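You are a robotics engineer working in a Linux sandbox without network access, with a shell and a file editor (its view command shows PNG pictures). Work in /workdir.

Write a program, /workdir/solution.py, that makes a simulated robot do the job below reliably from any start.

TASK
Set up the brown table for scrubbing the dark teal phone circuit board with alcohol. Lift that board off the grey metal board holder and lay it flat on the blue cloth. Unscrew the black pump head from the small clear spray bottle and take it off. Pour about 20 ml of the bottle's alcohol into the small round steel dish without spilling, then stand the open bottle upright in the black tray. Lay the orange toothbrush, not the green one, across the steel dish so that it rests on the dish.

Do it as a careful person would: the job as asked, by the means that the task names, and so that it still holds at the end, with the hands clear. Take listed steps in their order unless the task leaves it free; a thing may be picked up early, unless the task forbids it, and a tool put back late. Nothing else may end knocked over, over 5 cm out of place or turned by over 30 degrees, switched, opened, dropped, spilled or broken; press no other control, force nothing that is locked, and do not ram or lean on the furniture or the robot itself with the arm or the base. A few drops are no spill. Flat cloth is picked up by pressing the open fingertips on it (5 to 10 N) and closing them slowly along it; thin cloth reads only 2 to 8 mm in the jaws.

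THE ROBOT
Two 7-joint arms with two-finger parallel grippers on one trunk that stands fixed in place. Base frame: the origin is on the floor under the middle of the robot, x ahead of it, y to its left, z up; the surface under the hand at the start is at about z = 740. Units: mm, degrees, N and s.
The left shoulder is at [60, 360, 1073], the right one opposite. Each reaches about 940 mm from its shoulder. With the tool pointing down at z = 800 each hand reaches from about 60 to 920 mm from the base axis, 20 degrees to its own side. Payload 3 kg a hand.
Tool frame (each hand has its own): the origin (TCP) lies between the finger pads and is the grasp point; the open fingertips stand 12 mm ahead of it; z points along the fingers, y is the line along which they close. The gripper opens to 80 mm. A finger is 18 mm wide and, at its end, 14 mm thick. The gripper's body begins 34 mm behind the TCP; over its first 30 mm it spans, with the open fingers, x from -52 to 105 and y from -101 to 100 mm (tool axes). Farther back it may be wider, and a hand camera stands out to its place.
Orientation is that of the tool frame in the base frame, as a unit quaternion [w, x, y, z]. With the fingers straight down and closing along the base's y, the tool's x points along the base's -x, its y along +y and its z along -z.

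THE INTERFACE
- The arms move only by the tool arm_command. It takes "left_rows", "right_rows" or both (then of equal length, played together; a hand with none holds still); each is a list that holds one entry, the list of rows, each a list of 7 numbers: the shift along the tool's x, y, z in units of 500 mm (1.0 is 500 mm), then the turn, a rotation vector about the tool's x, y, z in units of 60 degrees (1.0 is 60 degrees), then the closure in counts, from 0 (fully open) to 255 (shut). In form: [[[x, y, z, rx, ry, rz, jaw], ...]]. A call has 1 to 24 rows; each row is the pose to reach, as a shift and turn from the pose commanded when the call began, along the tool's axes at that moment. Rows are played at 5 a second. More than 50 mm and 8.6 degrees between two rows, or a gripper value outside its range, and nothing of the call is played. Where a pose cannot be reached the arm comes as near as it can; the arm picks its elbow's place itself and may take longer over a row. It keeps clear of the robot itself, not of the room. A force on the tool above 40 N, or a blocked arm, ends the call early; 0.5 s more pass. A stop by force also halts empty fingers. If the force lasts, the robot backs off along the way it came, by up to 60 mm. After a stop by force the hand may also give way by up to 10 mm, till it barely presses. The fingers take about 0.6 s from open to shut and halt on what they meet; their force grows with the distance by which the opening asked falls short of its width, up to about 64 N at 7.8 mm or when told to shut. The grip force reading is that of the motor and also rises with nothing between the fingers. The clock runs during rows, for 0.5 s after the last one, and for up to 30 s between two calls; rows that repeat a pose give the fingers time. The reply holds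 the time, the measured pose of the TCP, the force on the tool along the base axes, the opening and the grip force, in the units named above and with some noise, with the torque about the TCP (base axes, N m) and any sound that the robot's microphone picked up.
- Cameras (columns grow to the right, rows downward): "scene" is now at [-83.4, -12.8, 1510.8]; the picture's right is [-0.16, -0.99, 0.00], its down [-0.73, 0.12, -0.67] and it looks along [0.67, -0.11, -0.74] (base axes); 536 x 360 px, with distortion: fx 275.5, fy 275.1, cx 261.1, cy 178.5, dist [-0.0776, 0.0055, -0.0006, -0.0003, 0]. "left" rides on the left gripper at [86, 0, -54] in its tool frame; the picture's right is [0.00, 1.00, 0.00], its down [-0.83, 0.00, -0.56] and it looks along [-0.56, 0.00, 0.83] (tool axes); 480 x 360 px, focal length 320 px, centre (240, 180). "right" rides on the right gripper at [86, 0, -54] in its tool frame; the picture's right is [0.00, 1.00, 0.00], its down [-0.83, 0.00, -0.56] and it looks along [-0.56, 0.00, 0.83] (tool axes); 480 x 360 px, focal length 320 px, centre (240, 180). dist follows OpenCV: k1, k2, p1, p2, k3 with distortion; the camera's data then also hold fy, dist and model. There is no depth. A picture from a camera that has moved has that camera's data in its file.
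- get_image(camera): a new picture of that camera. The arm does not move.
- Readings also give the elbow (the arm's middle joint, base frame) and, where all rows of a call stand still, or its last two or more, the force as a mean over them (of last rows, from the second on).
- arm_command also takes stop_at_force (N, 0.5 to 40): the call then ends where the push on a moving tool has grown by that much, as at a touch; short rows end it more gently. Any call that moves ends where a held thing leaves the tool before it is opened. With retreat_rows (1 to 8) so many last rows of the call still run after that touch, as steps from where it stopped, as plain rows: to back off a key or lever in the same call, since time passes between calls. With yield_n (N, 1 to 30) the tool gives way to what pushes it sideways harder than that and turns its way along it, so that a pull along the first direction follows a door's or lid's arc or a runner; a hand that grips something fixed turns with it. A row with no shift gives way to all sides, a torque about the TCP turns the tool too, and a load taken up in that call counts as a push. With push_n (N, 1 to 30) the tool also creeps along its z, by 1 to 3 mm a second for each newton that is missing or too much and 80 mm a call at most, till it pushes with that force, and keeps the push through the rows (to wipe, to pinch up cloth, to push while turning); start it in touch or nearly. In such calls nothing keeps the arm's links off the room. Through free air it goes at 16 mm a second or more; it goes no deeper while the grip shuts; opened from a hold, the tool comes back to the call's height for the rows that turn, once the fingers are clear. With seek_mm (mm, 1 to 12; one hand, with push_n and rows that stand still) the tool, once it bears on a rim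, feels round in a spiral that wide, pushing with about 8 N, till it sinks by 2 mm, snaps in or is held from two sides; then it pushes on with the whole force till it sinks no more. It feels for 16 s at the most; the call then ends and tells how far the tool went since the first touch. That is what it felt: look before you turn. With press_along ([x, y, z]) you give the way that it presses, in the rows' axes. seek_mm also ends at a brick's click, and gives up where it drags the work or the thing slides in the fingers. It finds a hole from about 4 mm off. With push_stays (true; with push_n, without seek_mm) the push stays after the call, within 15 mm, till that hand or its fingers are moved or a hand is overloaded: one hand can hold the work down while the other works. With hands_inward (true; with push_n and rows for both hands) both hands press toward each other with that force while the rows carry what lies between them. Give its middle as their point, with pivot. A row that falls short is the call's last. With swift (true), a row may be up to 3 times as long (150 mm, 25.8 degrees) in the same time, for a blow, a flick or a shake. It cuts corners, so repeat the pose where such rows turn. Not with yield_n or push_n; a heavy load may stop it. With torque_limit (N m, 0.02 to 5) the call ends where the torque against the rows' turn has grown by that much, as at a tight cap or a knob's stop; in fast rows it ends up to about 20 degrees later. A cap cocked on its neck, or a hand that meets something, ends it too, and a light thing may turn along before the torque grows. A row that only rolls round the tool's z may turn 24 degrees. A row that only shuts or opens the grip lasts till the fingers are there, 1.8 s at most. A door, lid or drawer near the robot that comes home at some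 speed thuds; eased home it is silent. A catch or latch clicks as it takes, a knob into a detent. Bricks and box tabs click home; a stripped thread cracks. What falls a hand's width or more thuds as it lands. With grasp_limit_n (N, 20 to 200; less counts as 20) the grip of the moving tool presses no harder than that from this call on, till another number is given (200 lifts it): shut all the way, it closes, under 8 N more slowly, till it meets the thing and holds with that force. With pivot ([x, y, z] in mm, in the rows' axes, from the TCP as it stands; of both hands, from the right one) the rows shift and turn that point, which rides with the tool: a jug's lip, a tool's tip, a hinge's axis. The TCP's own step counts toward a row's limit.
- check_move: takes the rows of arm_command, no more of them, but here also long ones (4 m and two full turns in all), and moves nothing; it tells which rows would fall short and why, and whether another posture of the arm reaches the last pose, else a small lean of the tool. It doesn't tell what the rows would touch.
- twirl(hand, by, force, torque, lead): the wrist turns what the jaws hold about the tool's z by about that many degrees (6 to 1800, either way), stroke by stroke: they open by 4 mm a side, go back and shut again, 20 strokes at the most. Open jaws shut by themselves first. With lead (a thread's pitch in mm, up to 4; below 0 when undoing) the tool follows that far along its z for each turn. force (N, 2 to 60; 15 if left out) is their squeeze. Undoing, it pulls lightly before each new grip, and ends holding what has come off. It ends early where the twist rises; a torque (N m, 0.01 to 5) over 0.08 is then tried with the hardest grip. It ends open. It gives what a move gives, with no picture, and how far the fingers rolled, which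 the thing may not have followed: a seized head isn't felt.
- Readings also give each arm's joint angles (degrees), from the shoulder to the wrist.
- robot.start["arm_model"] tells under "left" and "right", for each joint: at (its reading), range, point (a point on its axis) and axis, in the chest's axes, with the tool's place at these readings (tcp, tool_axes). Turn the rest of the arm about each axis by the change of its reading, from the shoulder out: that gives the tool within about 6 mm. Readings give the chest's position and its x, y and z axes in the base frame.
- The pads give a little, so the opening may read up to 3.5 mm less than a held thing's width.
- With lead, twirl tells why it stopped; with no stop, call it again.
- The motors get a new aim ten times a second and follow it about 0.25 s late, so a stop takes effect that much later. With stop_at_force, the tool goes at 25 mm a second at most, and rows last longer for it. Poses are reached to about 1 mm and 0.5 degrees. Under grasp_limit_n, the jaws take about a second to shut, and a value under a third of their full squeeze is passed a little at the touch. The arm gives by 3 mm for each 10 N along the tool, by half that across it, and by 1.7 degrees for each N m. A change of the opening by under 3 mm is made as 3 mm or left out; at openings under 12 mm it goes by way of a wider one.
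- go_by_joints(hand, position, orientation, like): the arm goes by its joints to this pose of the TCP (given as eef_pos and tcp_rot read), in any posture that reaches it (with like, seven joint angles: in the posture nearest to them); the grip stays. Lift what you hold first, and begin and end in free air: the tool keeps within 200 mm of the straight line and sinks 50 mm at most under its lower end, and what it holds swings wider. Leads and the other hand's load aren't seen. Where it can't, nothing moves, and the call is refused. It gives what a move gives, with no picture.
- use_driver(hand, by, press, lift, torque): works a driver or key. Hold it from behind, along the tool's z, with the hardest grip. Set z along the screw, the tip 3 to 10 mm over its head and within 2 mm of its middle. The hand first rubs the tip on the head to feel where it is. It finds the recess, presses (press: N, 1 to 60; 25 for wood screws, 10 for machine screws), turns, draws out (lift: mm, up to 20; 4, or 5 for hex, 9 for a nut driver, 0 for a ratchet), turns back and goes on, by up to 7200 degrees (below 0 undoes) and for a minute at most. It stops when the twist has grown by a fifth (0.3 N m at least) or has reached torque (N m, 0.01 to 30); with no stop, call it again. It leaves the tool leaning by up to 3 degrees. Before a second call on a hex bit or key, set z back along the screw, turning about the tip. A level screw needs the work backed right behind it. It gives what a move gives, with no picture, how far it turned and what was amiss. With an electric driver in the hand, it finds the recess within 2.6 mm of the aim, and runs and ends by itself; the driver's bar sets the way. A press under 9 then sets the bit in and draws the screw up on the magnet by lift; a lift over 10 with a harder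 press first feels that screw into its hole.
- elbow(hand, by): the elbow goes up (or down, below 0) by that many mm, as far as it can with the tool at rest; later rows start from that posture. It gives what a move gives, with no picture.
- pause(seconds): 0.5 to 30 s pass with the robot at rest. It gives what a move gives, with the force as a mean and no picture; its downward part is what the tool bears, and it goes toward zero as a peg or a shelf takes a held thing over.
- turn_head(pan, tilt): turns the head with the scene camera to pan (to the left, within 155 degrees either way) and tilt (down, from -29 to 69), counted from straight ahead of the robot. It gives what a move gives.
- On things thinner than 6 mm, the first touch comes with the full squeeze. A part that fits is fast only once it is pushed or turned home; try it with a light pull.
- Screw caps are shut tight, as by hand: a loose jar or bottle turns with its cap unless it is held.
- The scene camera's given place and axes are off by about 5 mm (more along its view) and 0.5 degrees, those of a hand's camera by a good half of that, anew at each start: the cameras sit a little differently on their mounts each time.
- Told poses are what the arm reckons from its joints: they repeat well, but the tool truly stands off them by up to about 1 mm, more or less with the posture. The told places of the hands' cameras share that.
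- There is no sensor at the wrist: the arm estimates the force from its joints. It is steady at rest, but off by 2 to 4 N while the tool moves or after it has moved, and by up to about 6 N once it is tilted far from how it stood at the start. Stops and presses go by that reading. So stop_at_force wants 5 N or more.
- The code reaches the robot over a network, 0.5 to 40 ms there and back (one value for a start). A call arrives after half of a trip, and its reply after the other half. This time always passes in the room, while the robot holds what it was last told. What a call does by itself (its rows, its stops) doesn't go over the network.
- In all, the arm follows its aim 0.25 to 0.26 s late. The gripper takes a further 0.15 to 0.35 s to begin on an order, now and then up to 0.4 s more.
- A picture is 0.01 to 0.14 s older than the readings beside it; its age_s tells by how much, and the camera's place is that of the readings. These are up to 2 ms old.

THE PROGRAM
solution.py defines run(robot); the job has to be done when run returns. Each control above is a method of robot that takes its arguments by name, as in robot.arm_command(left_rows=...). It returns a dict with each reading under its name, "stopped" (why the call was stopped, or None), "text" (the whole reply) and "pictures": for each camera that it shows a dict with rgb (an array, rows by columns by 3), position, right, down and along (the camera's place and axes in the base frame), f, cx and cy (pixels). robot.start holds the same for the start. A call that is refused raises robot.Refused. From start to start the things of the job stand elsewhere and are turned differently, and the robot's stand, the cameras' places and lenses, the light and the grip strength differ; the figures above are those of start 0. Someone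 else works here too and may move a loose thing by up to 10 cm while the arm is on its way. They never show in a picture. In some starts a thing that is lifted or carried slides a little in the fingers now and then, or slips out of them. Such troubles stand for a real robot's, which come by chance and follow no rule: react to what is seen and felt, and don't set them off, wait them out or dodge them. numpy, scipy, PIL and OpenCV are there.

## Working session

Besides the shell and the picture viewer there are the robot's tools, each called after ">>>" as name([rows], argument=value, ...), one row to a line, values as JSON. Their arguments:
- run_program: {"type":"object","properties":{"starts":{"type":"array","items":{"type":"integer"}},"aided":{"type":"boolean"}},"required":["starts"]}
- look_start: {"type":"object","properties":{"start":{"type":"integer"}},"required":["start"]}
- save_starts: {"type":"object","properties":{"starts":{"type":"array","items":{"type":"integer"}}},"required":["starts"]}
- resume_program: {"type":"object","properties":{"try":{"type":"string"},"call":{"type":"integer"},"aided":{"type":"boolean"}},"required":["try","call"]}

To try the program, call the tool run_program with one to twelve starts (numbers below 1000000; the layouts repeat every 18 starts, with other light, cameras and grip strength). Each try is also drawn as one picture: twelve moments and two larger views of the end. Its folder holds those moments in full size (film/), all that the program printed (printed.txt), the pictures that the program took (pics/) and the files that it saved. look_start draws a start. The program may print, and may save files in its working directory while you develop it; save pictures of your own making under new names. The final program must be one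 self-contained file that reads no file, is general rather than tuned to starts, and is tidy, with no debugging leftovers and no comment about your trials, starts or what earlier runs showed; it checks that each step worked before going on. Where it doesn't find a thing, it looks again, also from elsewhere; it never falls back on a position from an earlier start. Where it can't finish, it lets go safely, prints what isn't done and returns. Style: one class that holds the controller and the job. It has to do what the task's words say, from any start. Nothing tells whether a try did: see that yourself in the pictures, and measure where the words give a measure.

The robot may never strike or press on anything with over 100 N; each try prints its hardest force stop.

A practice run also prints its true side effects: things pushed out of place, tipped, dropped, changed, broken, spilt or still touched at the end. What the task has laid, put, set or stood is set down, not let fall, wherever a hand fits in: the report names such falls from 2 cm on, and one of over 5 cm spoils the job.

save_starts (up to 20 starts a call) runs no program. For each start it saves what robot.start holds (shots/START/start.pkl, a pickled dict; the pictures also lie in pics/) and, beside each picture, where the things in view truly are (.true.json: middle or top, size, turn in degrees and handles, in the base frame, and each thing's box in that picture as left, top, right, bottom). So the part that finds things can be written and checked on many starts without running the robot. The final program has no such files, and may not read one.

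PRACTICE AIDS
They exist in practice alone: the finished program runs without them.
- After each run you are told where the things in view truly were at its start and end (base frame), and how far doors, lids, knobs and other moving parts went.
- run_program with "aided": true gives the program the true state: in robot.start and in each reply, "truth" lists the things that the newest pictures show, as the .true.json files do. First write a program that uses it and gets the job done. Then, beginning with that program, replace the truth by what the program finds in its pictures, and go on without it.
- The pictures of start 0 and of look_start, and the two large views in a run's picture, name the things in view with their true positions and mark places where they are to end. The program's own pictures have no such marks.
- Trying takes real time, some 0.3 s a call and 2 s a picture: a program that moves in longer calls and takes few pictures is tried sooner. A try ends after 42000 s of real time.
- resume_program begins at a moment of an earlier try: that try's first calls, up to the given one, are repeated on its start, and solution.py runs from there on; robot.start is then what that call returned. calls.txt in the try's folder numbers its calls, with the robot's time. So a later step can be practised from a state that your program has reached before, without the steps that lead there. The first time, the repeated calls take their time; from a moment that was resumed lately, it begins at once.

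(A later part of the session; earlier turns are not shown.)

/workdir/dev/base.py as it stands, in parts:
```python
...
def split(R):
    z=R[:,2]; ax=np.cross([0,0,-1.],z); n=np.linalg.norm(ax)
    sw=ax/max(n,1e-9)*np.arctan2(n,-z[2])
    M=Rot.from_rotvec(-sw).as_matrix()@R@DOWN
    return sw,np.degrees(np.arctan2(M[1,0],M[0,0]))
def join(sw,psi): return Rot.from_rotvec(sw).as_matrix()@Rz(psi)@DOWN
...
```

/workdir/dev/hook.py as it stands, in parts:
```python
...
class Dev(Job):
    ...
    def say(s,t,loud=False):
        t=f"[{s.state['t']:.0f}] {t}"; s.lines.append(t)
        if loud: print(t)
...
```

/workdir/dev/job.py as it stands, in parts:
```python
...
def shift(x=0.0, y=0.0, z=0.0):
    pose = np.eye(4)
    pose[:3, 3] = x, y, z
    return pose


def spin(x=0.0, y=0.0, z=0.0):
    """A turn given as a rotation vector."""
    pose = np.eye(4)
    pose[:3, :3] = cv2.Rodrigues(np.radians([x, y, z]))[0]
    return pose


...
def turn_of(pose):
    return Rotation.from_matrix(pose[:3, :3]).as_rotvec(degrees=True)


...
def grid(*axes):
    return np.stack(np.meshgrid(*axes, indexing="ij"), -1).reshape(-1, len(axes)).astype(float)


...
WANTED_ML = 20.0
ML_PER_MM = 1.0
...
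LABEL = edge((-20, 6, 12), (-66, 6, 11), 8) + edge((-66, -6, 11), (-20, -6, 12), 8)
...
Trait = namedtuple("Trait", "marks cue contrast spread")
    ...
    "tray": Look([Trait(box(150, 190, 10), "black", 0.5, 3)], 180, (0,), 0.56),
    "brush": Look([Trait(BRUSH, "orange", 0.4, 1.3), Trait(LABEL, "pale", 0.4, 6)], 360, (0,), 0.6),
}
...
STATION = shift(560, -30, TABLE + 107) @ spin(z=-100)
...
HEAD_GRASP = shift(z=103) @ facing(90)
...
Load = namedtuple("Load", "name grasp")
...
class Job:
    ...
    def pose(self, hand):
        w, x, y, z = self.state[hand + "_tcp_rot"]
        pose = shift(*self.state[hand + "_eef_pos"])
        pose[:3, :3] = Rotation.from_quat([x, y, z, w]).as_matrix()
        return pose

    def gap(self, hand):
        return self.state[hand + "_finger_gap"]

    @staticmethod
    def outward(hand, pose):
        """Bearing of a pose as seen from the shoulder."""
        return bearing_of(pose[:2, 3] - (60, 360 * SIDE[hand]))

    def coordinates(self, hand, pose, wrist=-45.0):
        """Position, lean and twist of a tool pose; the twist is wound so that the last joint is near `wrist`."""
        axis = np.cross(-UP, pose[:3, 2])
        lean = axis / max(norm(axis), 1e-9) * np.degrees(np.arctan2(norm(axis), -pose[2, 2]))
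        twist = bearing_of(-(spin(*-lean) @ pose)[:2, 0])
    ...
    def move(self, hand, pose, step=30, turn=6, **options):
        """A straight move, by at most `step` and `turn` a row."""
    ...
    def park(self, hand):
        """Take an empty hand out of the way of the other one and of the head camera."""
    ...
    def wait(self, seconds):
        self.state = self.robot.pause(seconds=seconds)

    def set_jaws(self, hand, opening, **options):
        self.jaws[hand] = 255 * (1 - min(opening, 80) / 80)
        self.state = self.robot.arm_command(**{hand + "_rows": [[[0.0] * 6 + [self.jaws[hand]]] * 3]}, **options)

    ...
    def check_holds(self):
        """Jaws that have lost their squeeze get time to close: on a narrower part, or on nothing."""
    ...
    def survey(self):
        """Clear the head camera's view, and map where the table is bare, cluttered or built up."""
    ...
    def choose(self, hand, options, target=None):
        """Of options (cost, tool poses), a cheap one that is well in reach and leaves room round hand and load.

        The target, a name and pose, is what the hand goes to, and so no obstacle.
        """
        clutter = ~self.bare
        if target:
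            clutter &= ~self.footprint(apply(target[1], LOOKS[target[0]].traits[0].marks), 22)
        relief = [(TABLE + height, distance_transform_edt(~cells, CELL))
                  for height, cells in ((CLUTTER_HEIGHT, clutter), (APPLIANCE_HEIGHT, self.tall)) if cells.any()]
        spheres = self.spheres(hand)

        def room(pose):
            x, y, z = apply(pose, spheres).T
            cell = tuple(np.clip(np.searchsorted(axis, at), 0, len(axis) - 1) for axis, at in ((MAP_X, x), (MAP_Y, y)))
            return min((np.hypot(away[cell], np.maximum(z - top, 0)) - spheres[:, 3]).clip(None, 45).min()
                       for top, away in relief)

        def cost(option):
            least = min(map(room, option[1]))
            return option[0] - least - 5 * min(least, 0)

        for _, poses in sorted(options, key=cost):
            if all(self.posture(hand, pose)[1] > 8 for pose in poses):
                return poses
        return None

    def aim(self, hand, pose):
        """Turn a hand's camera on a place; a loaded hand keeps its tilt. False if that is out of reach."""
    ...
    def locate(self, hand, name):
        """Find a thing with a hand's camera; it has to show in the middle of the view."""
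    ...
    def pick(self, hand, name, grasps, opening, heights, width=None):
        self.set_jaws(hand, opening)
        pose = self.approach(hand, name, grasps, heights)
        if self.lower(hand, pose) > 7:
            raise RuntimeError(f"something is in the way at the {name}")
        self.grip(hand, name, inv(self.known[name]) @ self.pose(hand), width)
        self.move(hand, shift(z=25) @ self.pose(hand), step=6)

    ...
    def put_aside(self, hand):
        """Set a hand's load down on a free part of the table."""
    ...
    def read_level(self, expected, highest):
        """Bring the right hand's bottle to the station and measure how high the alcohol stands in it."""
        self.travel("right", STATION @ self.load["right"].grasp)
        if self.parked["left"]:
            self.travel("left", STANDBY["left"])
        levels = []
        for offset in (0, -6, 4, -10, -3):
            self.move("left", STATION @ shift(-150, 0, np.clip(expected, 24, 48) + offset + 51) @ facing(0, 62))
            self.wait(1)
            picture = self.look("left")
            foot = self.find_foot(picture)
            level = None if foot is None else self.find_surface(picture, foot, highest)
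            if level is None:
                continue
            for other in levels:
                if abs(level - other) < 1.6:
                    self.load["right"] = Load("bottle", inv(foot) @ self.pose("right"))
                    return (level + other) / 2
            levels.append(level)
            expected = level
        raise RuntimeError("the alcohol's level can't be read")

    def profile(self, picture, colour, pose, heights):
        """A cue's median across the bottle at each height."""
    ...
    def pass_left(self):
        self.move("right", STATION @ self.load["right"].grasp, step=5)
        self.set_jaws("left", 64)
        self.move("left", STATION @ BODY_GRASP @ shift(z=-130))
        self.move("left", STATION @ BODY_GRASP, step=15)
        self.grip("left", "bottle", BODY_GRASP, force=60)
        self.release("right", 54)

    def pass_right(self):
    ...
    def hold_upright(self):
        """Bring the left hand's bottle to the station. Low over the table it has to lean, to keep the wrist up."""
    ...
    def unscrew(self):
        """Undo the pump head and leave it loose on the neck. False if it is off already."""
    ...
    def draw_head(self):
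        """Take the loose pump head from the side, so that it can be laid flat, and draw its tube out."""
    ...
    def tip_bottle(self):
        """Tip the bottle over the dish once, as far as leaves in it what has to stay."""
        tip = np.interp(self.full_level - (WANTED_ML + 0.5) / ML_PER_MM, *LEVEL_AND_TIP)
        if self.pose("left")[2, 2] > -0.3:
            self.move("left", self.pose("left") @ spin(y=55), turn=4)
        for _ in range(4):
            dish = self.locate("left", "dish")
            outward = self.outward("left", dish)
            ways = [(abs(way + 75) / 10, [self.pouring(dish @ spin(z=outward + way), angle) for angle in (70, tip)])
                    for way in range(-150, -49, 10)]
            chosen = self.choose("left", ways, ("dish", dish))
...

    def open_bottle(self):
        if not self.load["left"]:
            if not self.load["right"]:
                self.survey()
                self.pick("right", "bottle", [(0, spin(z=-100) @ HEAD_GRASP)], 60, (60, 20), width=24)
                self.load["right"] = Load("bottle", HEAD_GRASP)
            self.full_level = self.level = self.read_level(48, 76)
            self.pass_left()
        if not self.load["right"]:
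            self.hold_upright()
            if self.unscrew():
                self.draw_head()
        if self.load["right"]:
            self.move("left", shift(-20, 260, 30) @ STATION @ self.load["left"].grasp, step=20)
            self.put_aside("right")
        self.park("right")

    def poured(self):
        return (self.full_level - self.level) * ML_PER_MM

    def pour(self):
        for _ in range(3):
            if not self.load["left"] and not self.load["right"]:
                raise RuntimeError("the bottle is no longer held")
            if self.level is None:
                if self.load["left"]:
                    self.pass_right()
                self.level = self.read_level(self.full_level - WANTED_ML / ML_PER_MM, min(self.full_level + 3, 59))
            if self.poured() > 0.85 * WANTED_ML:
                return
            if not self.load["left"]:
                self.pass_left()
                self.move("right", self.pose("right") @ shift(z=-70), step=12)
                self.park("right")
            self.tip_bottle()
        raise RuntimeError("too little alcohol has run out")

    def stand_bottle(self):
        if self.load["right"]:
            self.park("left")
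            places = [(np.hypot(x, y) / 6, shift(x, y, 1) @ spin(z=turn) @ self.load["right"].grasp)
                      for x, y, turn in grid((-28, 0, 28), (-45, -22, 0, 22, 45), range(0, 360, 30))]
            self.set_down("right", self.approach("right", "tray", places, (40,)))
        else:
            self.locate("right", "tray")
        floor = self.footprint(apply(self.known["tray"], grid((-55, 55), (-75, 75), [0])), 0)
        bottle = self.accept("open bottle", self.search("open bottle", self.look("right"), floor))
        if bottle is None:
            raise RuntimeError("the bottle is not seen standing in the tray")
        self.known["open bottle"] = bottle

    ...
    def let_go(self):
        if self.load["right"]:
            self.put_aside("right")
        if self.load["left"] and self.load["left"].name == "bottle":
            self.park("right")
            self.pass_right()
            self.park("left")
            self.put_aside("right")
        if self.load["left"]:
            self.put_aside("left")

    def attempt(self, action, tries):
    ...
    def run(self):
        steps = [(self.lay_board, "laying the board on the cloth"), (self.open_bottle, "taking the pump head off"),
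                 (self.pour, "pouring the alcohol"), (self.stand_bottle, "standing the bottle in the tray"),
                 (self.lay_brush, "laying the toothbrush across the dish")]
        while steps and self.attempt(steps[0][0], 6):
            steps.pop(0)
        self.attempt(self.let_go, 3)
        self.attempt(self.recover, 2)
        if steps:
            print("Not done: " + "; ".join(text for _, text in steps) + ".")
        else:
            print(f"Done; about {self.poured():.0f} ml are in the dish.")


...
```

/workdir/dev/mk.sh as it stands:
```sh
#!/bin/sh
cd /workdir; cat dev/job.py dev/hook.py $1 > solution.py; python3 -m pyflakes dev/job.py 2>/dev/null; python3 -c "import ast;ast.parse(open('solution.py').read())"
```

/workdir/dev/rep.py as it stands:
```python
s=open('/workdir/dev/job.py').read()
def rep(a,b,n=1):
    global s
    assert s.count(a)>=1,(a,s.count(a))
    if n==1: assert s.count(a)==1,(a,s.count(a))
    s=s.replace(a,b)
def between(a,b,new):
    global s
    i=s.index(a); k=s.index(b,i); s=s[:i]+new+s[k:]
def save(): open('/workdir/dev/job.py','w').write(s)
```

View /tmp/o.png

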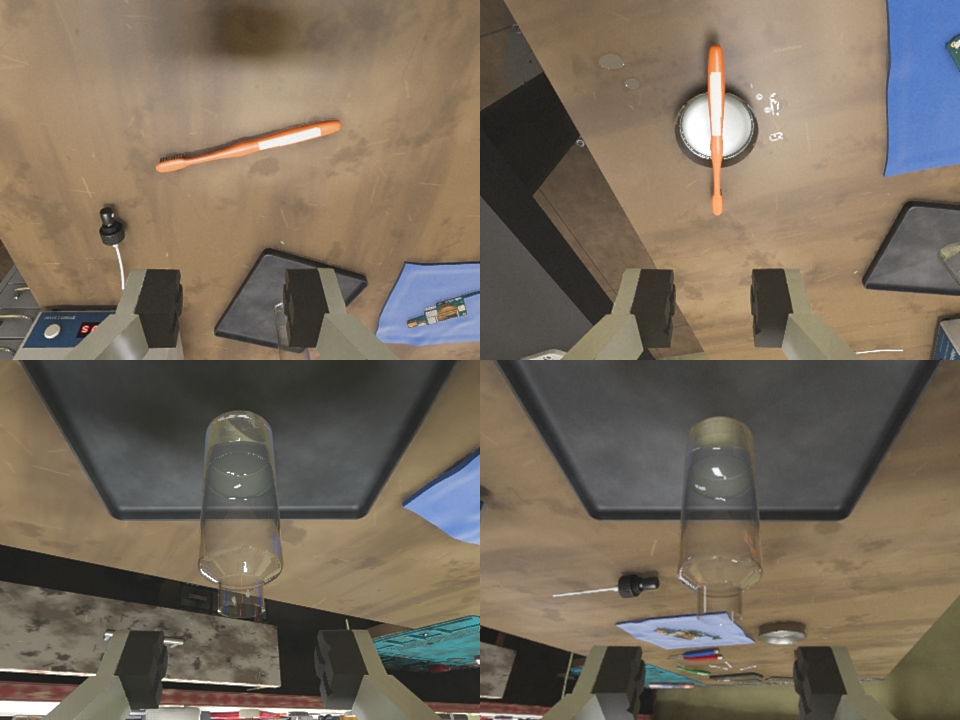

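```bash
cd /workdir && cat > /tmp/p1.py <<'EOF'
exec(open('/workdir/dev/rep.py').read())
rep('''Trait(LABEL, "pale", 0.4, 6)], 360, (0,), 0.6),''','''Trait(LABEL, "pale", 0.4, 6)], 360, (0,), 0.56),''')
rep('''grid((-28, 0, 28), (-45, -22, 0, 22, 45), range(0, 360, 30))]''','''grid((-38, -20, 0, 20, 38), (-58, -30, 0, 30, 58), range(0, 360, 30))]''')
rep('''    @staticmethod
    def outward(hand, pose):''','''    def holds(self, hand, name):
        return bool(self.load[hand]) and self.load[hand].name == name

    @staticmethod
    def outward(hand, pose):''')
between('''    def open_bottle(self):''','''    def stand_bottle(self):''','''    def open_bottle(self):
        if not self.load["left"] and not self.load["right"]:
            self.survey()
            self.pick("right", "bottle", [(0, spin(z=-100) @ HEAD_GRASP)], 60, (60, 20), width=24)
            self.load["right"] = Load("bottle", HEAD_GRASP)
        if self.holds("right", "bottle"):
            self.full_level = self.level = self.read_level(48, 76)
            if self.level is None:
                raise RuntimeError("the alcohol's level can't be read")
            self.pass_left()
        if not self.load["right"]:
            self.hold_upright()
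            if self.unscrew():
                self.draw_head()
        if self.load["right"]:
            if self.load["left"]:
                self.move("left", shift(-20, 260, 30) @ STATION @ self.load["left"].grasp, step=20)
            self.put_aside("right")
        self.park("right")

    def pour(self):
        """Pour, and check by the level that enough has run out. It ends with the bottle in the right hand."""
        for _ in range(3):
            if not self.load["left"] and not self.load["right"]:
                raise RuntimeError("the bottle is no longer held")
            if self.level is None:
                if self.load["left"]:
                    self.pass_right()
                self.level = self.read_level(self.full_level - WANTED_ML / ML_PER_MM, min(self.full_level + 3, 59))
            if self.level is None:
                print("The bottle was tipped for the wanted amount, but its level could not be read afterwards.")
                return
            poured = (self.full_level - self.level) * ML_PER_MM
            if poured > 0.8 * WANTED_ML:
                print(f"About {poured:.0f} ml are poured.")
                return
            if not self.load["left"]:
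                self.pass_left()
                self.move("right", self.pose("right") @ shift(z=-70), step=12)
                self.park("right")
            self.tip_bottle()
        raise RuntimeError("too little alcohol has run out")

''')
rep('''        raise RuntimeError("the alcohol's level can't be read")

    def profile''','''        return None

    def profile''')
rep('''measure how high the alcohol stands in it."""''','''measure how high the alcohol stands in it, or None."""''')
rep('''        if self.load["left"] and self.load["left"].name == "bottle":''','''        if self.holds("left", "bottle"):''')
rep('''        if steps:
            print("Not done: " + "; ".join(text for _, text in steps) + ".")
        else:
            print(f"Done; about {self.poured():.0f} ml are in the dish.")
''','''        print("Not done: " + "; ".join(text for _, text in steps) + "." if steps else "Done.")
''')
rep('''(WANTED_ML + 0.5) / ML_PER_MM''','''(WANTED_ML + 1) / ML_PER_MM''')
save()
EOF
python3 /tmp/p1.py; dev/mk.sh
```

```text
(no output)
```

>>> run_program(starts=[5,6,10,11,21,30], aided=true)

```text
start 5: the program ran to its end; ended at 316 s after 183 calls; force stops 0; side effects: none; picture: runs/030_start5/film.png
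truly, at the start (base frame, mm): phone mainboard middle [571.0, 289.0, 766.0], turned -90.0 degrees; microfibre cloth middle [753.0, 48.0, 743.0], its own corners [[655.0, 141.0, 743.0], [659.0, -45.0, 743.0], [845.0, -42.0, 743.0], [841.0, 143.0, 743.0]], 100% lying open; small spray bottle middle [550.0, -61.0, 792.0], turned -90.0 degrees; steel parts dish middle [400.0, 93.0, 749.0], turned 84.0 degrees; black board tray top [933.0, -184.0, 744.0], turned -157.0 degrees; toothbrush middle [504.0, -201.0, 748.0], turned -167.0 degrees; right holder jaw middle [571.0, 260.0, 757.0], slid to 0.0 (shut -4.0, open 16.0); left holder jaw middle [571.0, 318.0, 757.0], slid to 0.0 (shut -4.0, open 16.0); holder screw knob middle [571.0, 332.0, 751.0], turned to 0.0 degrees (shut -480.0, open 1920.0); circuit board holder middle [551.0, 289.0, 752.0], turned -90.0 degrees; spray button middle [550.0, -61.0, 865.0], slid to -0.0 (shut 0.0, open 4.0); spray pump head middle [550.0, -61.0, 800.0], turned -90.0 degrees; cleaner lid middle [809.0, -440.0, 856.0], turned to -0.0 degrees (shut 0.0, open 105.0); cross precision screwdriver middle [821.0, 240.0, 746.0], turned -6.0 degrees; flat precision screwdriver middle [806.0, 194.0, 746.0], turned 14.0 degrees; cotton swab middle [776.0, 368.0, 742.0], turned -96.0 degrees
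truly, at the end (base frame, mm): phone mainboard middle [755.0, 46.0, 747.0], turned -62.0 degrees; microfibre cloth middle [753.0, 48.0, 743.0], its own corners [[656.0, 140.0, 743.0], [659.0, -45.0, 743.0], [844.0, -41.0, 743.0], [841.0, 143.0, 743.0]], 100% lying open; small spray bottle middle [920.0, -190.0, 796.0], turned -143.0 degrees; steel parts dish middle [400.0, 93.0, 749.0], turned 84.0 degrees; black board tray top [933.0, -184.0, 744.0], turned -157.0 degrees; toothbrush middle [400.0, 83.0, 761.0], turned -90.0 degrees; chip clamp slider middle [523.0, 334.0, 757.0], slid to 0.0 (shut 0.0, open 20.0); holder screw knob middle [571.0, 332.0, 751.0], turned to 0.0 degrees (shut -480.0, open 1920.0); left holder jaw middle [571.0, 318.0, 757.0], slid to 0.0 (shut -4.0, open 16.0); circuit board holder middle [551.0, 289.0, 752.0], turned -90.0 degrees
truly, parts that move: right holder jaw slides from -4 (shut) to 16 (open) mm: 0 at the start, 0 to 0 on the way, -0 at the end; left holder jaw slides from -4 (shut) to 16 (open) mm: 0 at the start, 0 to 0 on the way, 0 at the end; holder screw knob turns from -480 (shut) to 1920 (open) degrees: 0 at the start, 0 to 0 on the way, 0 at the end; spray button slides from 0 (shut) to 4 (open) mm: -0 at the start, -0 to -0 on the way, -0 at the end; cleaner lid turns from 0 (shut) to 105 (open) degrees: -0 at the start, -0 to -0 on the way, -0 at the end; cleaner start button slides from 0 (shut) to 2 (open) mm: -0 at the start, -0 to -0 on the way, -0 at the end; chip clamp slider slides from 0 (shut) to 20 (open) mm: 0 at the start, 0 to 0 on the way, 0 at the end; chip clamp lever turns from 0 (shut) to 80 (open) degrees: 0 at the start, 0 to 0 on the way, 0 at the end
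About 23 ml are poured.
Done.
# t 315.9 levels 42.625 19.625 tips [96.2] least {'boar': 0.68, 'clot': 0.72, 'bott': 0.93, 'dish': 0.84, 'tray': 0.63, 'open': 0.99, 'brus': 0.79}

start 6: the program ran to its end; ended at 345 s after 192 calls; force stops 0; side effects: none; picture: runs/030_start6/film.png
truly, at the start (base frame, mm): phone mainboard middle [525.0, 300.0, 766.0], turned -90.0 degrees; microfibre cloth middle [753.0, -2.0, 743.0], its own corners [[655.0, 91.0, 743.0], [659.0, -95.0, 743.0], [845.0, -92.0, 743.0], [841.0, 93.0, 743.0]], 100% lying open; small spray bottle middle [504.0, -50.0, 792.0], turned -90.0 degrees; steel parts dish middle [516.0, 164.0, 749.0], turned 123.0 degrees; black board tray top [842.0, -221.0, 744.0], turned 80.0 degrees; toothbrush middle [517.0, -180.0, 748.0], turned 102.0 degrees; spray pump head middle [504.0, -50.0, 800.0], turned -90.0 degrees; right holder jaw middle [525.0, 271.0, 757.0], slid to 0.0 (shut -4.0, open 16.0); chip clamp lever middle [473.0, 283.0, 757.0], turned to 0.0 degrees (shut 0.0, open 80.0); circuit board holder middle [505.0, 300.0, 752.0], turned -90.0 degrees; left holder jaw middle [525.0, 329.0, 757.0], slid to 0.0 (shut -4.0, open 16.0); chip clamp slider middle [477.0, 345.0, 757.0], slid to 0.0 (shut 0.0, open 20.0); holder screw knob middle [525.0, 343.0, 751.0], turned to 0.0 degrees (shut -480.0, open 1920.0); board tray middle [842.0, -221.0, 747.0], turned 80.0 degrees; cleaner lid middle [809.0, -490.0, 856.0], turned to -0.0 degrees (shut 0.0, open 105.0); flat precision screwdriver middle [806.0, 144.0, 746.0], turned 14.0 degrees
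truly, at the end (base frame, mm): phone mainboard middle [755.0, -3.0, 747.0], turned -62.0 degrees; microfibre cloth middle [755.0, 0.0, 743.0], its own corners [[658.0, 90.0, 743.0], [660.0, -92.0, 743.0], [844.0, -90.0, 743.0], [844.0, 95.0, 743.0]], 100% lying open; small spray bottle middle [842.0, -220.0, 796.0], turned -87.0 degrees; steel parts dish middle [517.0, 164.0, 749.0], turned 123.0 degrees; black board tray top [842.0, -221.0, 744.0], turned 80.0 degrees; toothbrush middle [528.0, 168.0, 761.0], turned 15.0 degrees; holder screw knob middle [525.0, 343.0, 751.0], turned to 0.0 degrees (shut -480.0, open 1920.0); left holder jaw middle [525.0, 329.0, 757.0], slid to 0.0 (shut -4.0, open 16.0); circuit board holder middle [505.0, 300.0, 752.0], turned -90.0 degrees; right holder jaw middle [525.0, 271.0, 757.0], slid to 0.0 (shut -4.0, open 16.0)
truly, parts that move: right holder jaw slides from -4 (shut) to 16 (open) mm: 0 at the start, 0 to 0 on the way, 0 at the end; chip clamp lever turns from 0 (shut) to 80 (open) degrees: 0 at the start, 0 to 0 on the way, 0 at the end; left holder jaw slides from -4 (shut) to 16 (open) mm: 0 at the start, 0 to 0 on the way, 0 at the end; chip clamp slider slides from 0 (shut) to 20 (open) mm: 0 at the start, 0 to 0 on the way, 0 at the end; holder screw knob turns from -480 (shut) to 1920 (open) degrees: 0 at the start, 0 to 0 on the way, 0 at the end; cleaner lid turns from 0 (shut) to 105 (open) degrees: -0 at the start, -0 to -0 on the way, -0 at the end; spray button slides from 0 (shut) to 4 (open) mm: -0 at the start, -0 to -0 on the way, -0 at the end
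[171] STOP stopped in row 14 (right hand): the held thing left the tool; the commanded pose is now the measured one
Trouble: the pump head slipped out of the right hand.
[190]   bottle #16 REJ 0.26 at [563 -17 849] err [4, 14, 4]
About 20 ml are poured.
Done.
# t 345.2 levels 53.375 33.375 tips [91.4] least {'boar': 0.77, 'clot': 0.75, 'bott': 0.95, 'dish': 0.78, 'tray': 0.72, 'open': 0.99, 'brus': 0.76}

start 10: the program ran to its end; ended at 328 s after 188 calls; force stops 0; side effects: none; picture: runs/030_start10/film.png
truly, at the start (base frame, mm): phone mainboard middle [536.0, 300.0, 766.0], turned -90.0 degrees; microfibre cloth middle [753.0, -2.0, 743.0], its own corners [[655.0, 91.0, 743.0], [659.0, -95.0, 743.0], [845.0, -92.0, 743.0], [841.0, 93.0, 743.0]], 100% lying open; small spray bottle middle [515.0, -50.0, 792.0], turned -90.0 degrees; steel parts dish middle [394.0, -83.0, 749.0], turned -3.0 degrees; black board tray top [568.0, -417.0, 744.0], turned -77.0 degrees; toothbrush middle [560.0, -202.0, 748.0], turned -41.0 degrees; right holder jaw middle [536.0, 271.0, 757.0], slid to 0.0 (shut -4.0, open 16.0); spray pump head middle [515.0, -50.0, 800.0], turned -90.0 degrees; circuit board holder middle [516.0, 300.0, 752.0], turned -90.0 degrees; left holder jaw middle [536.0, 329.0, 757.0], slid to 0.0 (shut -4.0, open 16.0); holder screw knob middle [536.0, 343.0, 751.0], turned to 0.0 degrees (shut -480.0, open 1920.0); chip clamp slider middle [488.0, 345.0, 757.0], slid to 0.0 (shut 0.0, open 20.0); board tray middle [568.0, -417.0, 747.0], turned -77.0 degrees; flat precision screwdriver middle [806.0, 144.0, 746.0], turned 14.0 degrees; cross precision screwdriver middle [821.0, 190.0, 746.0], turned -6.0 degrees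; cotton swab middle [776.0, 318.0, 742.0], turned -96.0 degrees
truly, at the end (base frame, mm): phone mainboard middle [755.0, -10.0, 747.0], turned -61.0 degrees; microfibre cloth middle [754.0, -1.0, 743.0], its own corners [[657.0, 89.0, 743.0], [659.0, -93.0, 743.0], [843.0, -91.0, 743.0], [843.0, 94.0, 743.0]], 100% lying open; small spray bottle middle [572.0, -412.0, 796.0], turned -91.0 degrees; steel parts dish middle [394.0, -84.0, 749.0], turned -3.0 degrees; black board tray top [568.0, -417.0, 744.0], turned -77.0 degrees; toothbrush middle [396.0, -94.0, 761.0], turned -90.0 degrees; chip clamp slider middle [488.0, 345.0, 757.0], slid to 0.0 (shut 0.0, open 20.0); board tray middle [568.0, -417.0, 747.0], turned -77.0 degrees; holder screw knob middle [536.0, 343.0, 751.0], turned to -0.0 degrees (shut -480.0, open 1920.0); left holder jaw middle [536.0, 329.0, 757.0], slid to -0.0 (shut -4.0, open 16.0); circuit board holder middle [516.0, 300.0, 752.0], turned -90.0 degrees; right holder jaw middle [536.0, 271.0, 757.0], slid to -0.0 (shut -4.0, open 16.0)
truly, parts that move: right holder jaw slides from -4 (shut) to 16 (open) mm: 0 at the start, 0 to 0 on the way, -0 at the end; left holder jaw slides from -4 (shut) to 16 (open) mm: 0 at the start, 0 to 0 on the way, -0 at the end; holder screw knob turns from -480 (shut) to 1920 (open) degrees: 0 at the start, 0 to 0 on the way, -0 at the end; chip clamp slider slides from 0 (shut) to 20 (open) mm: 0 at the start, 0 to 0 on the way, 0 at the end; cleaner lid turns from 0 (shut) to 105 (open) degrees: -0 at the start, -0 to -0 on the way, -0 at the end; chip clamp lever turns from 0 (shut) to 80 (open) degrees: 0 at the start, 0 to 0 on the way, 0 at the end; spray button slides from 0 (shut) to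 4 (open) mm: -0 at the start, -0 to -0 on the way, -0 at the end
[234] inhand bottle right off [1, 0, -3] tilt 1
About 21 ml are poured.
[291] inhand brush right off [-4, 0, 0] tilt 0
Done.
# t 327.8 levels 42.875 21.75 tips [95.6] least {'boar': 0.78, 'clot': 0.79, 'bott': 0.89, 'dish': 0.88, 'tray': 0.65, 'open': 0.98, 'brus': 0.78}

start 11: the program ran to its end; ended at 331 s after 183 calls; force stops 0; side effects: none; picture: runs/030_start11/film.png
truly, at the start (base frame, mm): phone mainboard middle [571.0, 236.0, 766.0], turned -90.0 degrees; microfibre cloth middle [753.0, -2.0, 743.0], its own corners [[655.0, 91.0, 743.0], [659.0, -95.0, 743.0], [845.0, -92.0, 743.0], [841.0, 93.0, 743.0]], 100% lying open; small spray bottle middle [550.0, -114.0, 792.0], turned -90.0 degrees; steel parts dish middle [414.0, 19.0, 749.0], turned -23.0 degrees; black board tray top [828.0, -214.0, 744.0], turned 169.0 degrees; toothbrush middle [520.0, -358.0, 748.0], turned -74.0 degrees; chip clamp lever middle [519.0, 219.0, 757.0], turned to 0.0 degrees (shut 0.0, open 80.0); spray button middle [550.0, -114.0, 865.0], slid to -0.0 (shut 0.0, open 4.0); right holder jaw middle [571.0, 207.0, 757.0], slid to 0.0 (shut -4.0, open 16.0); circuit board holder middle [551.0, 236.0, 752.0], turned -90.0 degrees; spray pump head middle [550.0, -114.0, 800.0], turned -90.0 degrees; chip clamp slider middle [523.0, 281.0, 757.0], slid to 0.0 (shut 0.0, open 20.0); left holder jaw middle [571.0, 265.0, 757.0], slid to 0.0 (shut -4.0, open 16.0); holder screw knob middle [571.0, 279.0, 751.0], turned to 0.0 degrees (shut -480.0, open 1920.0); flat precision screwdriver middle [806.0, 144.0, 746.0], turned 14.0 degrees; cross precision screwdriver middle [821.0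, 190.0, 746.0], turned -6.0 degrees
truly, at the end (base frame, mm): phone mainboard middle [752.0, -9.0, 747.0], turned -59.0 degrees; microfibre cloth middle [753.0, -2.0, 743.0], its own corners [[656.0, 90.0, 743.0], [659.0, -94.0, 743.0], [844.0, -91.0, 743.0], [842.0, 94.0, 743.0]], 100% lying open; small spray bottle middle [831.0, -207.0, 796.0], turned -87.0 degrees; steel parts dish middle [414.0, 19.0, 749.0], turned -22.0 degrees; black board tray top [828.0, -214.0, 744.0], turned 169.0 degrees; toothbrush middle [413.0, 7.0, 761.0], turned -90.0 degrees; chip clamp slider middle [523.0, 281.0, 757.0], slid to 0.0 (shut 0.0, open 20.0); holder screw knob middle [571.0, 279.0, 751.0], turned to -0.0 degrees (shut -480.0, open 1920.0); left holder jaw middle [571.0, 265.0, 757.0], slid to -0.0 (shut -4.0, open 16.0)
truly, parts that move: chip clamp lever turns from 0 (shut) to 80 (open) degrees: 0 at the start, 0 to 0 on the way, 0 at the end; spray button slides from 0 (shut) to 4 (open) mm: -0 at the start, -0 to -0 on the way, -0 at the end; right holder jaw slides from -4 (shut) to 16 (open) mm: 0 at the start, 0 to 0 on the way, -0 at the end; chip clamp slider slides from 0 (shut) to 20 (open) mm: 0 at the start, 0 to 0 on the way, 0 at the end; left holder jaw slides from -4 (shut) to 16 (open) mm: 0 at the start, 0 to 0 on the way, -0 at the end; holder screw knob turns from -480 (shut) to 1920 (open) degrees: 0 at the start, 0 to 0 on the way, -0 at the end; cleaner lid turns from 0 (shut) to 105 (open) degrees: -0 at the start, -0 to -0 on the way, -0 at the end; stencil tin lid turns from 0 (shut) to 110 (open) degrees: -0 at the start, -0 to -0 on the way, -0 at the end
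About 21 ml are poured.
Done.
# t 331.5 levels 48.25 27.125 tips [93.5] least {'boar': 0.8, 'clot': 0.78, 'bott': 0.94, 'dish': 0.83, 'tray': 0.67, 'open': 0.9, 'brus': 0.73}

start 21: the program ran to its end; ended at 344 s after 206 calls; force stops 0; side effects: none; picture: runs/030_start21/film.png
truly, at the start (base frame, mm): phone mainboard middle [602.0, 300.0, 766.0], turned -90.0 degrees; microfibre cloth middle [753.0, -2.0, 743.0], its own corners [[655.0, 91.0, 743.0], [659.0, -95.0, 743.0], [845.0, -92.0, 743.0], [841.0, 93.0, 743.0]], 100% lying open; small spray bottle middle [581.0, -50.0, 792.0], turned -90.0 degrees; steel parts dish middle [489.0, 145.0, 749.0], turned 89.0 degrees; black board tray top [949.0, -224.0, 744.0], turned 64.0 degrees; toothbrush middle [471.0, -257.0, 748.0], turned -110.0 degrees; spray button middle [581.0, -50.0, 865.0], slid to -0.0 (shut 0.0, open 4.0); chip clamp lever middle [550.0, 283.0, 757.0], turned to 0.0 degrees (shut 0.0, open 80.0); spray pump head middle [581.0, -50.0, 800.0], turned -90.0 degrees; right holder jaw middle [602.0, 271.0, 757.0], slid to 0.0 (shut -4.0, open 16.0); chip clamp slider middle [554.0, 345.0, 757.0], slid to 0.0 (shut 0.0, open 20.0); circuit board holder middle [582.0, 300.0, 752.0], turned -90.0 degrees; left holder jaw middle [602.0, 329.0, 757.0], slid to 0.0 (shut -4.0, open 16.0); holder screw knob middle [602.0, 343.0, 751.0], turned to 0.0 degrees (shut -480.0, open 1920.0); cotton swab middle [738.0, 379.0, 742.0], turned -138.0 degrees; cotton swab middle [776.0, 318.0, 742.0], turned -96.0 degrees
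truly, at the end (base frame, mm): phone mainboard middle [756.0, -6.0, 747.0], turned -60.0 degrees; microfibre cloth middle [752.0, -2.0, 743.0], its own corners [[657.0, 89.0, 743.0], [658.0, -95.0, 743.0], [842.0, -90.0, 743.0], [841.0, 93.0, 743.0]], 100% lying open; small spray bottle middle [925.0, -210.0, 796.0], turned -162.0 degrees; steel parts dish middle [489.0, 143.0, 749.0], turned 90.0 degrees; black board tray top [949.0, -224.0, 744.0], turned 64.0 degrees; toothbrush middle [489.0, 143.0, 761.0], turned -90.0 degrees; holder screw knob middle [602.0, 343.0, 751.0], turned to -0.0 degrees (shut -480.0, open 1920.0); left holder jaw middle [602.0, 329.0, 757.0], slid to -0.0 (shut -4.0, open 16.0); circuit board holder middle [582.0, 300.0, 752.0], turned -90.0 degrees
truly, parts that move: spray button slides from 0 (shut) to 4 (open) mm: -0 at the start, -0 to -0 on the way, -0 at the end; chip clamp lever turns from 0 (shut) to 80 (open) degrees: 0 at the start, 0 to 0 on the way, 0 at the end; right holder jaw slides from -4 (shut) to 16 (open) mm: 0 at the start, 0 to 0 on the way, -0 at the end; chip clamp slider slides from 0 (shut) to 20 (open) mm: 0 at the start, 0 to 0 on the way, 0 at the end; left holder jaw slides from -4 (shut) to 16 (open) mm: 0 at the start, 0 to 0 on the way, -0 at the end; holder screw knob turns from -480 (shut) to 1920 (open) degrees: 0 at the start, 0 to 0 on the way, -0 at the end; cleaner lid turns from 0 (shut) to 105 (open) degrees: -0 at the start, -0 to -0 on the way, -0 at the end; stencil tin lid turns from 0 (shut) to 110 (open) degrees: -0 at the start, -0 to -0 on the way, -0 at the end
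Trouble: the pump head slipped out of the right hand.
[205]   bottle #16 REJ 0.30 at [559 -16 849] err [0, 14, 5]
[218] inhand bottle left off [1, 0, -3] tilt 55
[239] inhand bottle left off [1, -1, -7] tilt 0
[240]   slide 38.0 -> 43.5 true 45.3
About 19 ml are poured.
[279] inhand bottle right off [1, -1, -3] tilt 0
Done.
# t 344.2 levels 58.625 40.0 tips [89.1] least {'boar': 0.77, 'clot': 0.81, 'bott': 0.95, 'dish': 0.93, 'tray': 0.63, 'open': 0.93, 'brus': 0.8}

start 30: the program ran to its end; ended at 323 s after 190 calls; force stops 0; side effects: none; picture: runs/030_start30/film.png
truly, at the start (base frame, mm): phone mainboard middle [621.0, 295.0, 766.0], turned -90.0 degrees; microfibre cloth middle [803.0, 48.0, 743.0], its own corners [[705.0, 141.0, 743.0], [709.0, -45.0, 743.0], [895.0, -42.0, 743.0], [891.0, 143.0, 743.0]], 100% lying open; small spray bottle middle [600.0, -55.0, 792.0], turned -90.0 degrees; steel parts dish middle [457.0, -22.0, 749.0], turned 136.0 degrees; black board tray top [907.0, -223.0, 744.0], turned -82.0 degrees; toothbrush middle [661.0, -187.0, 748.0], turned -21.0 degrees; right holder jaw middle [621.0, 266.0, 757.0], slid to 0.0 (shut -4.0, open 16.0); chip clamp lever middle [569.0, 278.0, 757.0], turned to 0.0 degrees (shut 0.0, open 80.0); circuit board holder middle [601.0, 295.0, 752.0], turned -90.0 degrees; spray pump head middle [600.0, -55.0, 800.0], turned -90.0 degrees; left holder jaw middle [621.0, 324.0, 757.0], slid to 0.0 (shut -4.0, open 16.0); chip clamp slider middle [573.0, 340.0, 757.0], slid to 0.0 (shut 0.0, open 20.0); holder screw knob middle [621.0, 338.0, 751.0], turned to 0.0 degrees (shut -480.0, open 1920.0); flat precision screwdriver middle [856.0, 194.0, 746.0], turned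 14.0 degrees; cross precision screwdriver middle [871.0, 240.0, 746.0], turned -6.0 degrees; cotton swab middle [826.0, 368.0, 742.0], turned -96.0 degrees
truly, at the end (base frame, mm): phone mainboard middle [803.0, 44.0, 747.0], turned -62.0 degrees; microfibre cloth middle [803.0, 48.0, 743.0], its own corners [[705.0, 141.0, 743.0], [709.0, -45.0, 743.0], [895.0, -42.0, 743.0], [891.0, 143.0, 743.0]], 100% lying open; small spray bottle middle [907.0, -201.0, 796.0], turned -130.0 degrees; steel parts dish middle [457.0, -23.0, 749.0], turned 137.0 degrees; black board tray top [907.0, -223.0, 744.0], turned -82.0 degrees; toothbrush middle [459.0, -34.0, 761.0], turned -75.0 degrees; chip clamp slider middle [573.0, 340.0, 757.0], slid to 0.0 (shut 0.0, open 20.0); spray button middle [559.0, -298.0, 753.0], slid to -0.0 (shut 0.0, open 4.0); spray pump head middle [624.0, -298.0, 753.0], turned -90.0 degrees; holder screw knob middle [621.0, 338.0, 751.0], turned to -0.0 degrees (shut -480.0, open 1920.0); left holder jaw middle [621.0, 324.0, 757.0], slid to -0.0 (shut -4.0, open 16.0)
truly, parts that move: right holder jaw slides from -4 (shut) to 16 (open) mm: 0 at the start, 0 to 0 on the way, -0 at the end; chip clamp lever turns from 0 (shut) to 80 (open) degrees: 0 at the start, 0 to 0 on the way, 0 at the end; left holder jaw slides from -4 (shut) to 16 (open) mm: 0 at the start, 0 to 0 on the way, -0 at the end; chip clamp slider slides from 0 (shut) to 20 (open) mm: 0 at the start, 0 to 0 on the way, 0 at the end; holder screw knob turns from -480 (shut) to 1920 (open) degrees: 0 at the start, 0 to 0 on the way, -0 at the end; cleaner lid turns from 0 (shut) to 105 (open) degrees: -0 at the start, -0 to -0 on the way, -0 at the end; spray button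 slides from 0 (shut) to 4 (open) mm: -0 at the start, -0 to -0 on the way, -0 at the end; cleaner start button slides from 0 (shut) to 2 (open) mm: -0 at the start, -0 to -0 on the way, -0 at the end
About 21 ml are poured.
[263]   open bottle #24 REJ 0.70 at [ 914 -191  744] err [8, 9, 0]
Trouble: the bottle is not seen standing in the tray.
Done.
# t 323.0 levels 42.5 21.875 tips [95.8] least {'boar': 0.74, 'clot': 0.77, 'bott': 0.86, 'dish': 0.83, 'tray': 0.71, 'open': 0.83, 'brus': 0.68}
```

```bash
cd /workdir && for r in 030_start6 030_start21; do grep -n -A14 "r draw_head \[ 5[78]" runs/$r/trace.txt | tail -14; python3 - <<EOF
import pickle
S=pickle.load(open('/workdir/runs/$r/states.pkl','rb'))
for s in S:
    if 158<s['t']<192: print(s['t'],s['right_eef_pos'],s['right_finger_gap'],s['right_gripper_force'],s['right_force'], [l for l in s['text'].split('\n') if 'sound' in l or 'heard' in l or 'thud' in l])
EOF
done
```

```text
79-[168]     l open_bottle [540 230 915] e0.6/0.1 j[ -15   31    5  121   70   96 -153] g36.3 
80-[171] STOP stopped in row 14 (right hand): the held thing left the tool; the commanded pose is now the measured one
81-[172]     r travel [ 620 -340 1084] e105.7/64.0 j[-62  12  65 115  38  71  28] g0.0 
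82-[175]     r park [ 599 -250 1085] e0.3/0.1 j[-63  12  64 115  38  72  28] g16.1 
83-[181]     l hold_upright [560 -29 885] e0.5/0.0 j[   2   42   19  110   89   74 -152] g36.3 
84-[181] look 15 left measure_slide: L[559 -29 884] R[ 390 -490 1099]
85-[181]   slide 38.0 -> 38.0 true 39.8
86-[181]     l hold_upright [560 -30 885] e0.5/0.1 j[   2   42   19  110   89   74 -152] g36.3 
87-[187]     r travel [ 520 -260 1030] e0.7/0.4 j[ 11 -10   0 136   0  54 -18] g43.9 
88-[189]     r travel [ 560  -30 1030] e1.1/0.2 j[ 22  11  12 110  -2  58  45] g43.9 
89-[190]     r travel [ 560  -30 1020] e0.8/0.3 j[ 22  11  12 111  -3  57  45] g43.9 
90-[190] look 16 right unscrew: L[560 -30 885] R[ 560  -30 1020]
91-[190]   bottle #16 REJ 0.26 at [563 -17 849] err [4, 14, 4]
92-[192]     r park [ 560 -250 1020] e1.4/0.2 j[  9  -2   2 129   0  52  21] g43.9 
159.1 [559.2, -31.0, 954.8] 24.1 30.9 [-0.5, 3.8, -0.8] []
160.4 [560.4, -30.0, 970.5] 24.1 30.9 [0.3, 3.8, -2.6] []
162.5 [559.7, -30.2, 1084.8] 24.1 31.1 [1.0, 4.5, -1.5] []
164.3 [580.9, -148.0, 1084.5] 24.1 30.3 [0.5, 5.0, 0.9] []
167.6 [581.2, -147.8, 1084.5] 24.1 31.6 [0.6, 4.5, 0.3] []
170.9 [600.1, -236.2, 1085.0] 15.1 0.0 [0.3, 3.3, -2.0] ['heard: thud, thud']
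172.4 [599.9, -236.2, 1085.0] 0.0 6.7 [0.6, 2.9, -1.9] []
173.9 [599.9, -236.3, 1085.0] 16.1 0.2 [0.6, 2.8, -2.1] []
174.7 [599.8, -249.7, 1084.9] 16.1 0.0 [1.0, 4.5, -2.8] []
177.2 [390.1, -490.1, 1099.7] 16.1 0.0 [0.2, -0.7, 0.9] []
180.6 [390.1, -490.0, 1099.9] 16.1 0.0 [0.4, -0.5, 0.6] []
181.4 [390.1, -490.1, 1099.8] 16.1 0.0 [0.5, -0.7, 0.4] []
182.9 [390.2, -490.1, 1099.8] 43.9 0.1 [0.5, -0.8, 0.5] []
185.4 [520.0, -260.6, 1029.5] 43.9 0.1 [-2.1, 0.3, -0.2] []
186.9 [520.4, -259.9, 1030.6] 43.9 0.0 [-2.0, 0.2, -0.4] []
189.1 [559.3, -29.1, 1030.6] 43.9 0.0 [-0.9, -0.9, -1.8] []
189.8 [560.7, -30.4, 1020.1] 43.9 0.0 [-2.2, -1.0, -1.3] []
80-[167]     l open_bottle [540 230 915] e1.1/0.2 j[ -15   31    5  121   70   96 -153] g36.4 
81-[174]     r travel [ 660 -240 1084] e0.9/0.3 j[-37  17  54 102 -15  68  21] g24.2 
82-[185]     r travel [ 660 -240  910] e1.7/0.5 j[-30  30  45 112 -28  48  29] g0.0 
83-[188]     r recover [ 659 -239  970] e0.8/0.0 j[-33  24  48 110 -22  54  25] g16.0 
84-[189]     r rise [ 659 -239 1000] e0.7/0.0 j[-34  22  50 109 -19  57  23] g16.0 
85-[190]     r park [ 659 -250  999] e0.6/0.1 j[-36  22  51 109 -20  57  23] g16.0 
86-[196]     l hold_upright [560 -30 885] e1.0/0.3 j[   3   42   18  110   90   75 -152] g36.2 
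87-[196] look 15 left measure_slide: L[559 -29 884] R[ 389 -489 1100]
88-[196]   slide 38.0 -> 38.0 true 40.8
89-[197]     l hold_upright [560 -30 885] e0.8/0.4 j[   3   42   18  110   90   75 -152] g36.2 
90-[202]     r travel [ 520 -260 1030] e1.3/0.3 j[ 11 -10   1 136   0  53 -18] g44.0 
91-[204]     r travel [ 560  -30 1029] e0.6/0.2 j[ 21  11  12 110  -2  58  45] g44.0 
92-[205]     r travel [ 560  -30 1020] e0.5/0.2 j[ 21  11  12 111  -3  57  45] g44.0 
93-[205] look 16 right unscrew: L[559 -30 884] R[ 560  -30 1020]
158.2 [560.4, -29.9, 954.2] 24.2 27.8 [0.1, -2.6, 1.0] []
159.5 [560.4, -30.0, 970.4] 24.2 27.2 [0.3, -0.4, 0.0] []
161.6 [559.9, -30.6, 1085.0] 24.2 27.5 [1.7, -0.4, 1.3] []
163.3 [580.7, -147.3, 1084.7] 24.2 27.3 [0.0, -0.3, 1.1] []
166.7 [580.5, -147.5, 1084.7] 24.2 27.7 [0.9, -0.5, 1.5] []
172.1 [646.5, -224.7, 1085.4] 24.2 27.4 [-0.3, 0.3, 0.7] []
173.7 [660.0, -239.7, 1083.9] 24.2 27.2 [-1.4, 1.6, 2.1] []
176.1 [658.9, -238.6, 910.5] 24.7 0.1 [-2.7, 0.3, 1.1] []
177.6 [658.9, -238.8, 910.3] 0.0 2.4 [-2.7, -0.4, 0.3] ['heard: thud']
179.1 [658.9, -238.8, 910.3] 0.0 1.9 [-2.8, -0.5, 0.3] []
180.6 [658.9, -238.8, 910.3] 0.0 2.8 [-2.7, -0.4, 0.3] []
182.2 [658.9, -238.7, 910.3] 0.0 2.1 [-2.8, -0.5, 0.3] []
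183.7 [658.9, -238.7, 910.3] 0.0 2.1 [-2.8, -0.4, 0.3] []
185.2 [658.9, -238.7, 910.3] 0.0 2.2 [-2.7, -0.4, 0.3] []
186.7 [658.9, -238.8, 910.3] 16.0 0.0 [-2.7, -0.6, 0.3] []
188.5 [659.2, -239.3, 971.1] 16.0 0.0 [-1.7, 0.8, 1.1] []
189.4 [659.4, -239.1, 999.4] 16.0 0.1 [-1.3, 1.1, -1.0] []
190.1 [659.8, -249.5, 999.3] 16.0 0.1 [-1.9, 1.9, 1.2] []
```

View /workdir/runs/030_start6/film.png

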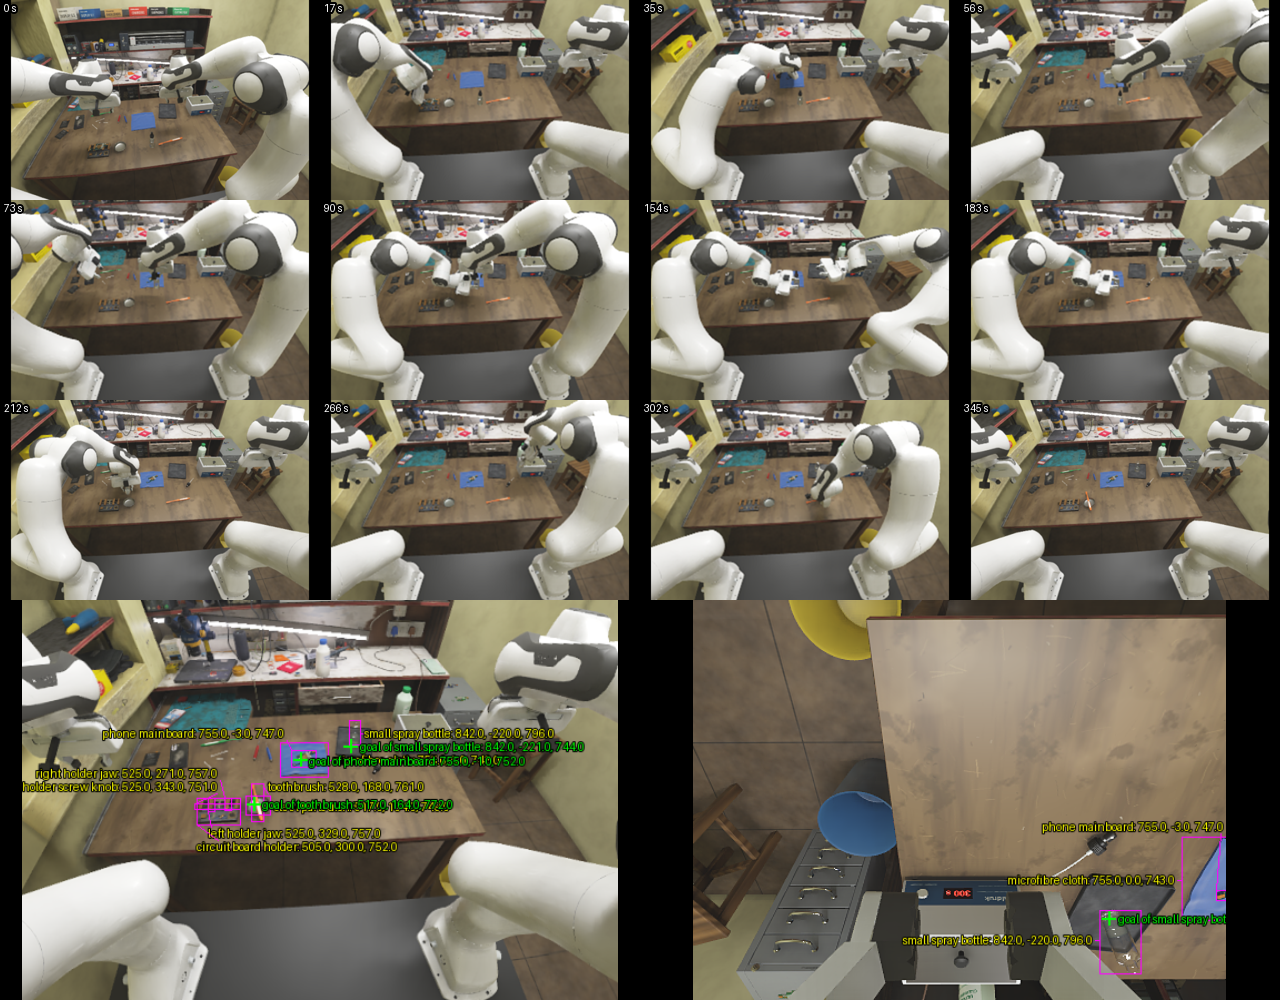

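```bash
cd /workdir && cat > dev/x_drop.py <<'EOF'

# ---- practice: let things go in mid-carry to test the recovery
import os
class Drop(Dev):
    plan={}
    def play(s,hand,poses,**o):
        l=s.load[hand]
        if l and s.plan.get(l.name) and 'stop_at_force' not in o:
            p=s.pose(hand)[:3,3]
            for k,q in enumerate(poses):
                s.plan[l.name][0]-=norm(q[:3,3]-p); p=q[:3,3]
                if s.plan[l.name][0]<0:
                    s.plan[l.name].pop(0); j=s.jaws[hand]; op=255*(1-(s.gap(hand)+4)/80)
                    part=poses[max(0,k-20):k+4]
                    if k>20: super().play(hand,poses[:k-20])
                    steps=inv(s.pose(hand))@np.array(part); n=min(k,20)
                    rows=[np.r_[t[:3,3]/500,turn_of(t)/60,j if i<n-2 else op].tolist() for i,t in enumerate(steps)]
                    s.state=s.robot.arm_command(**{hand+'_rows':[rows]}); s.wait(1)
                    s.say(f"DROP {l.name} at {np.int_(s.pose(hand)[:3,3])}",True)
                    s.set_jaws(hand,0); s.check_holds(); return False
        return super().play(hand,poses,**o)
def run(robot):
    j=Drop(robot); rng=np.random.default_rng()
    j.plan={'board':[rng.uniform(100,520)],'brush':[rng.uniform(100,600)]}
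    print(j.plan)
    try:
        j.attempt(j.lay_board,3)
        j.survey(); j.locate('right','dish'); j.known['open bottle']=j.locate('right','bottle')
        j.attempt(j.lay_brush,3)
        j.attempt(j.recover,2)
    finally:
        open('trace.txt','w').write('\n'.join(j.lines)+'\n'); j.log[0]['start']=robot.start
        pickle.dump(j.log,open('log.pkl','wb')); pickle.dump(j.trace,open('states.pkl','wb'))
EOF
dev/mk.sh dev/x_drop.py
```

```text
(no output)
```

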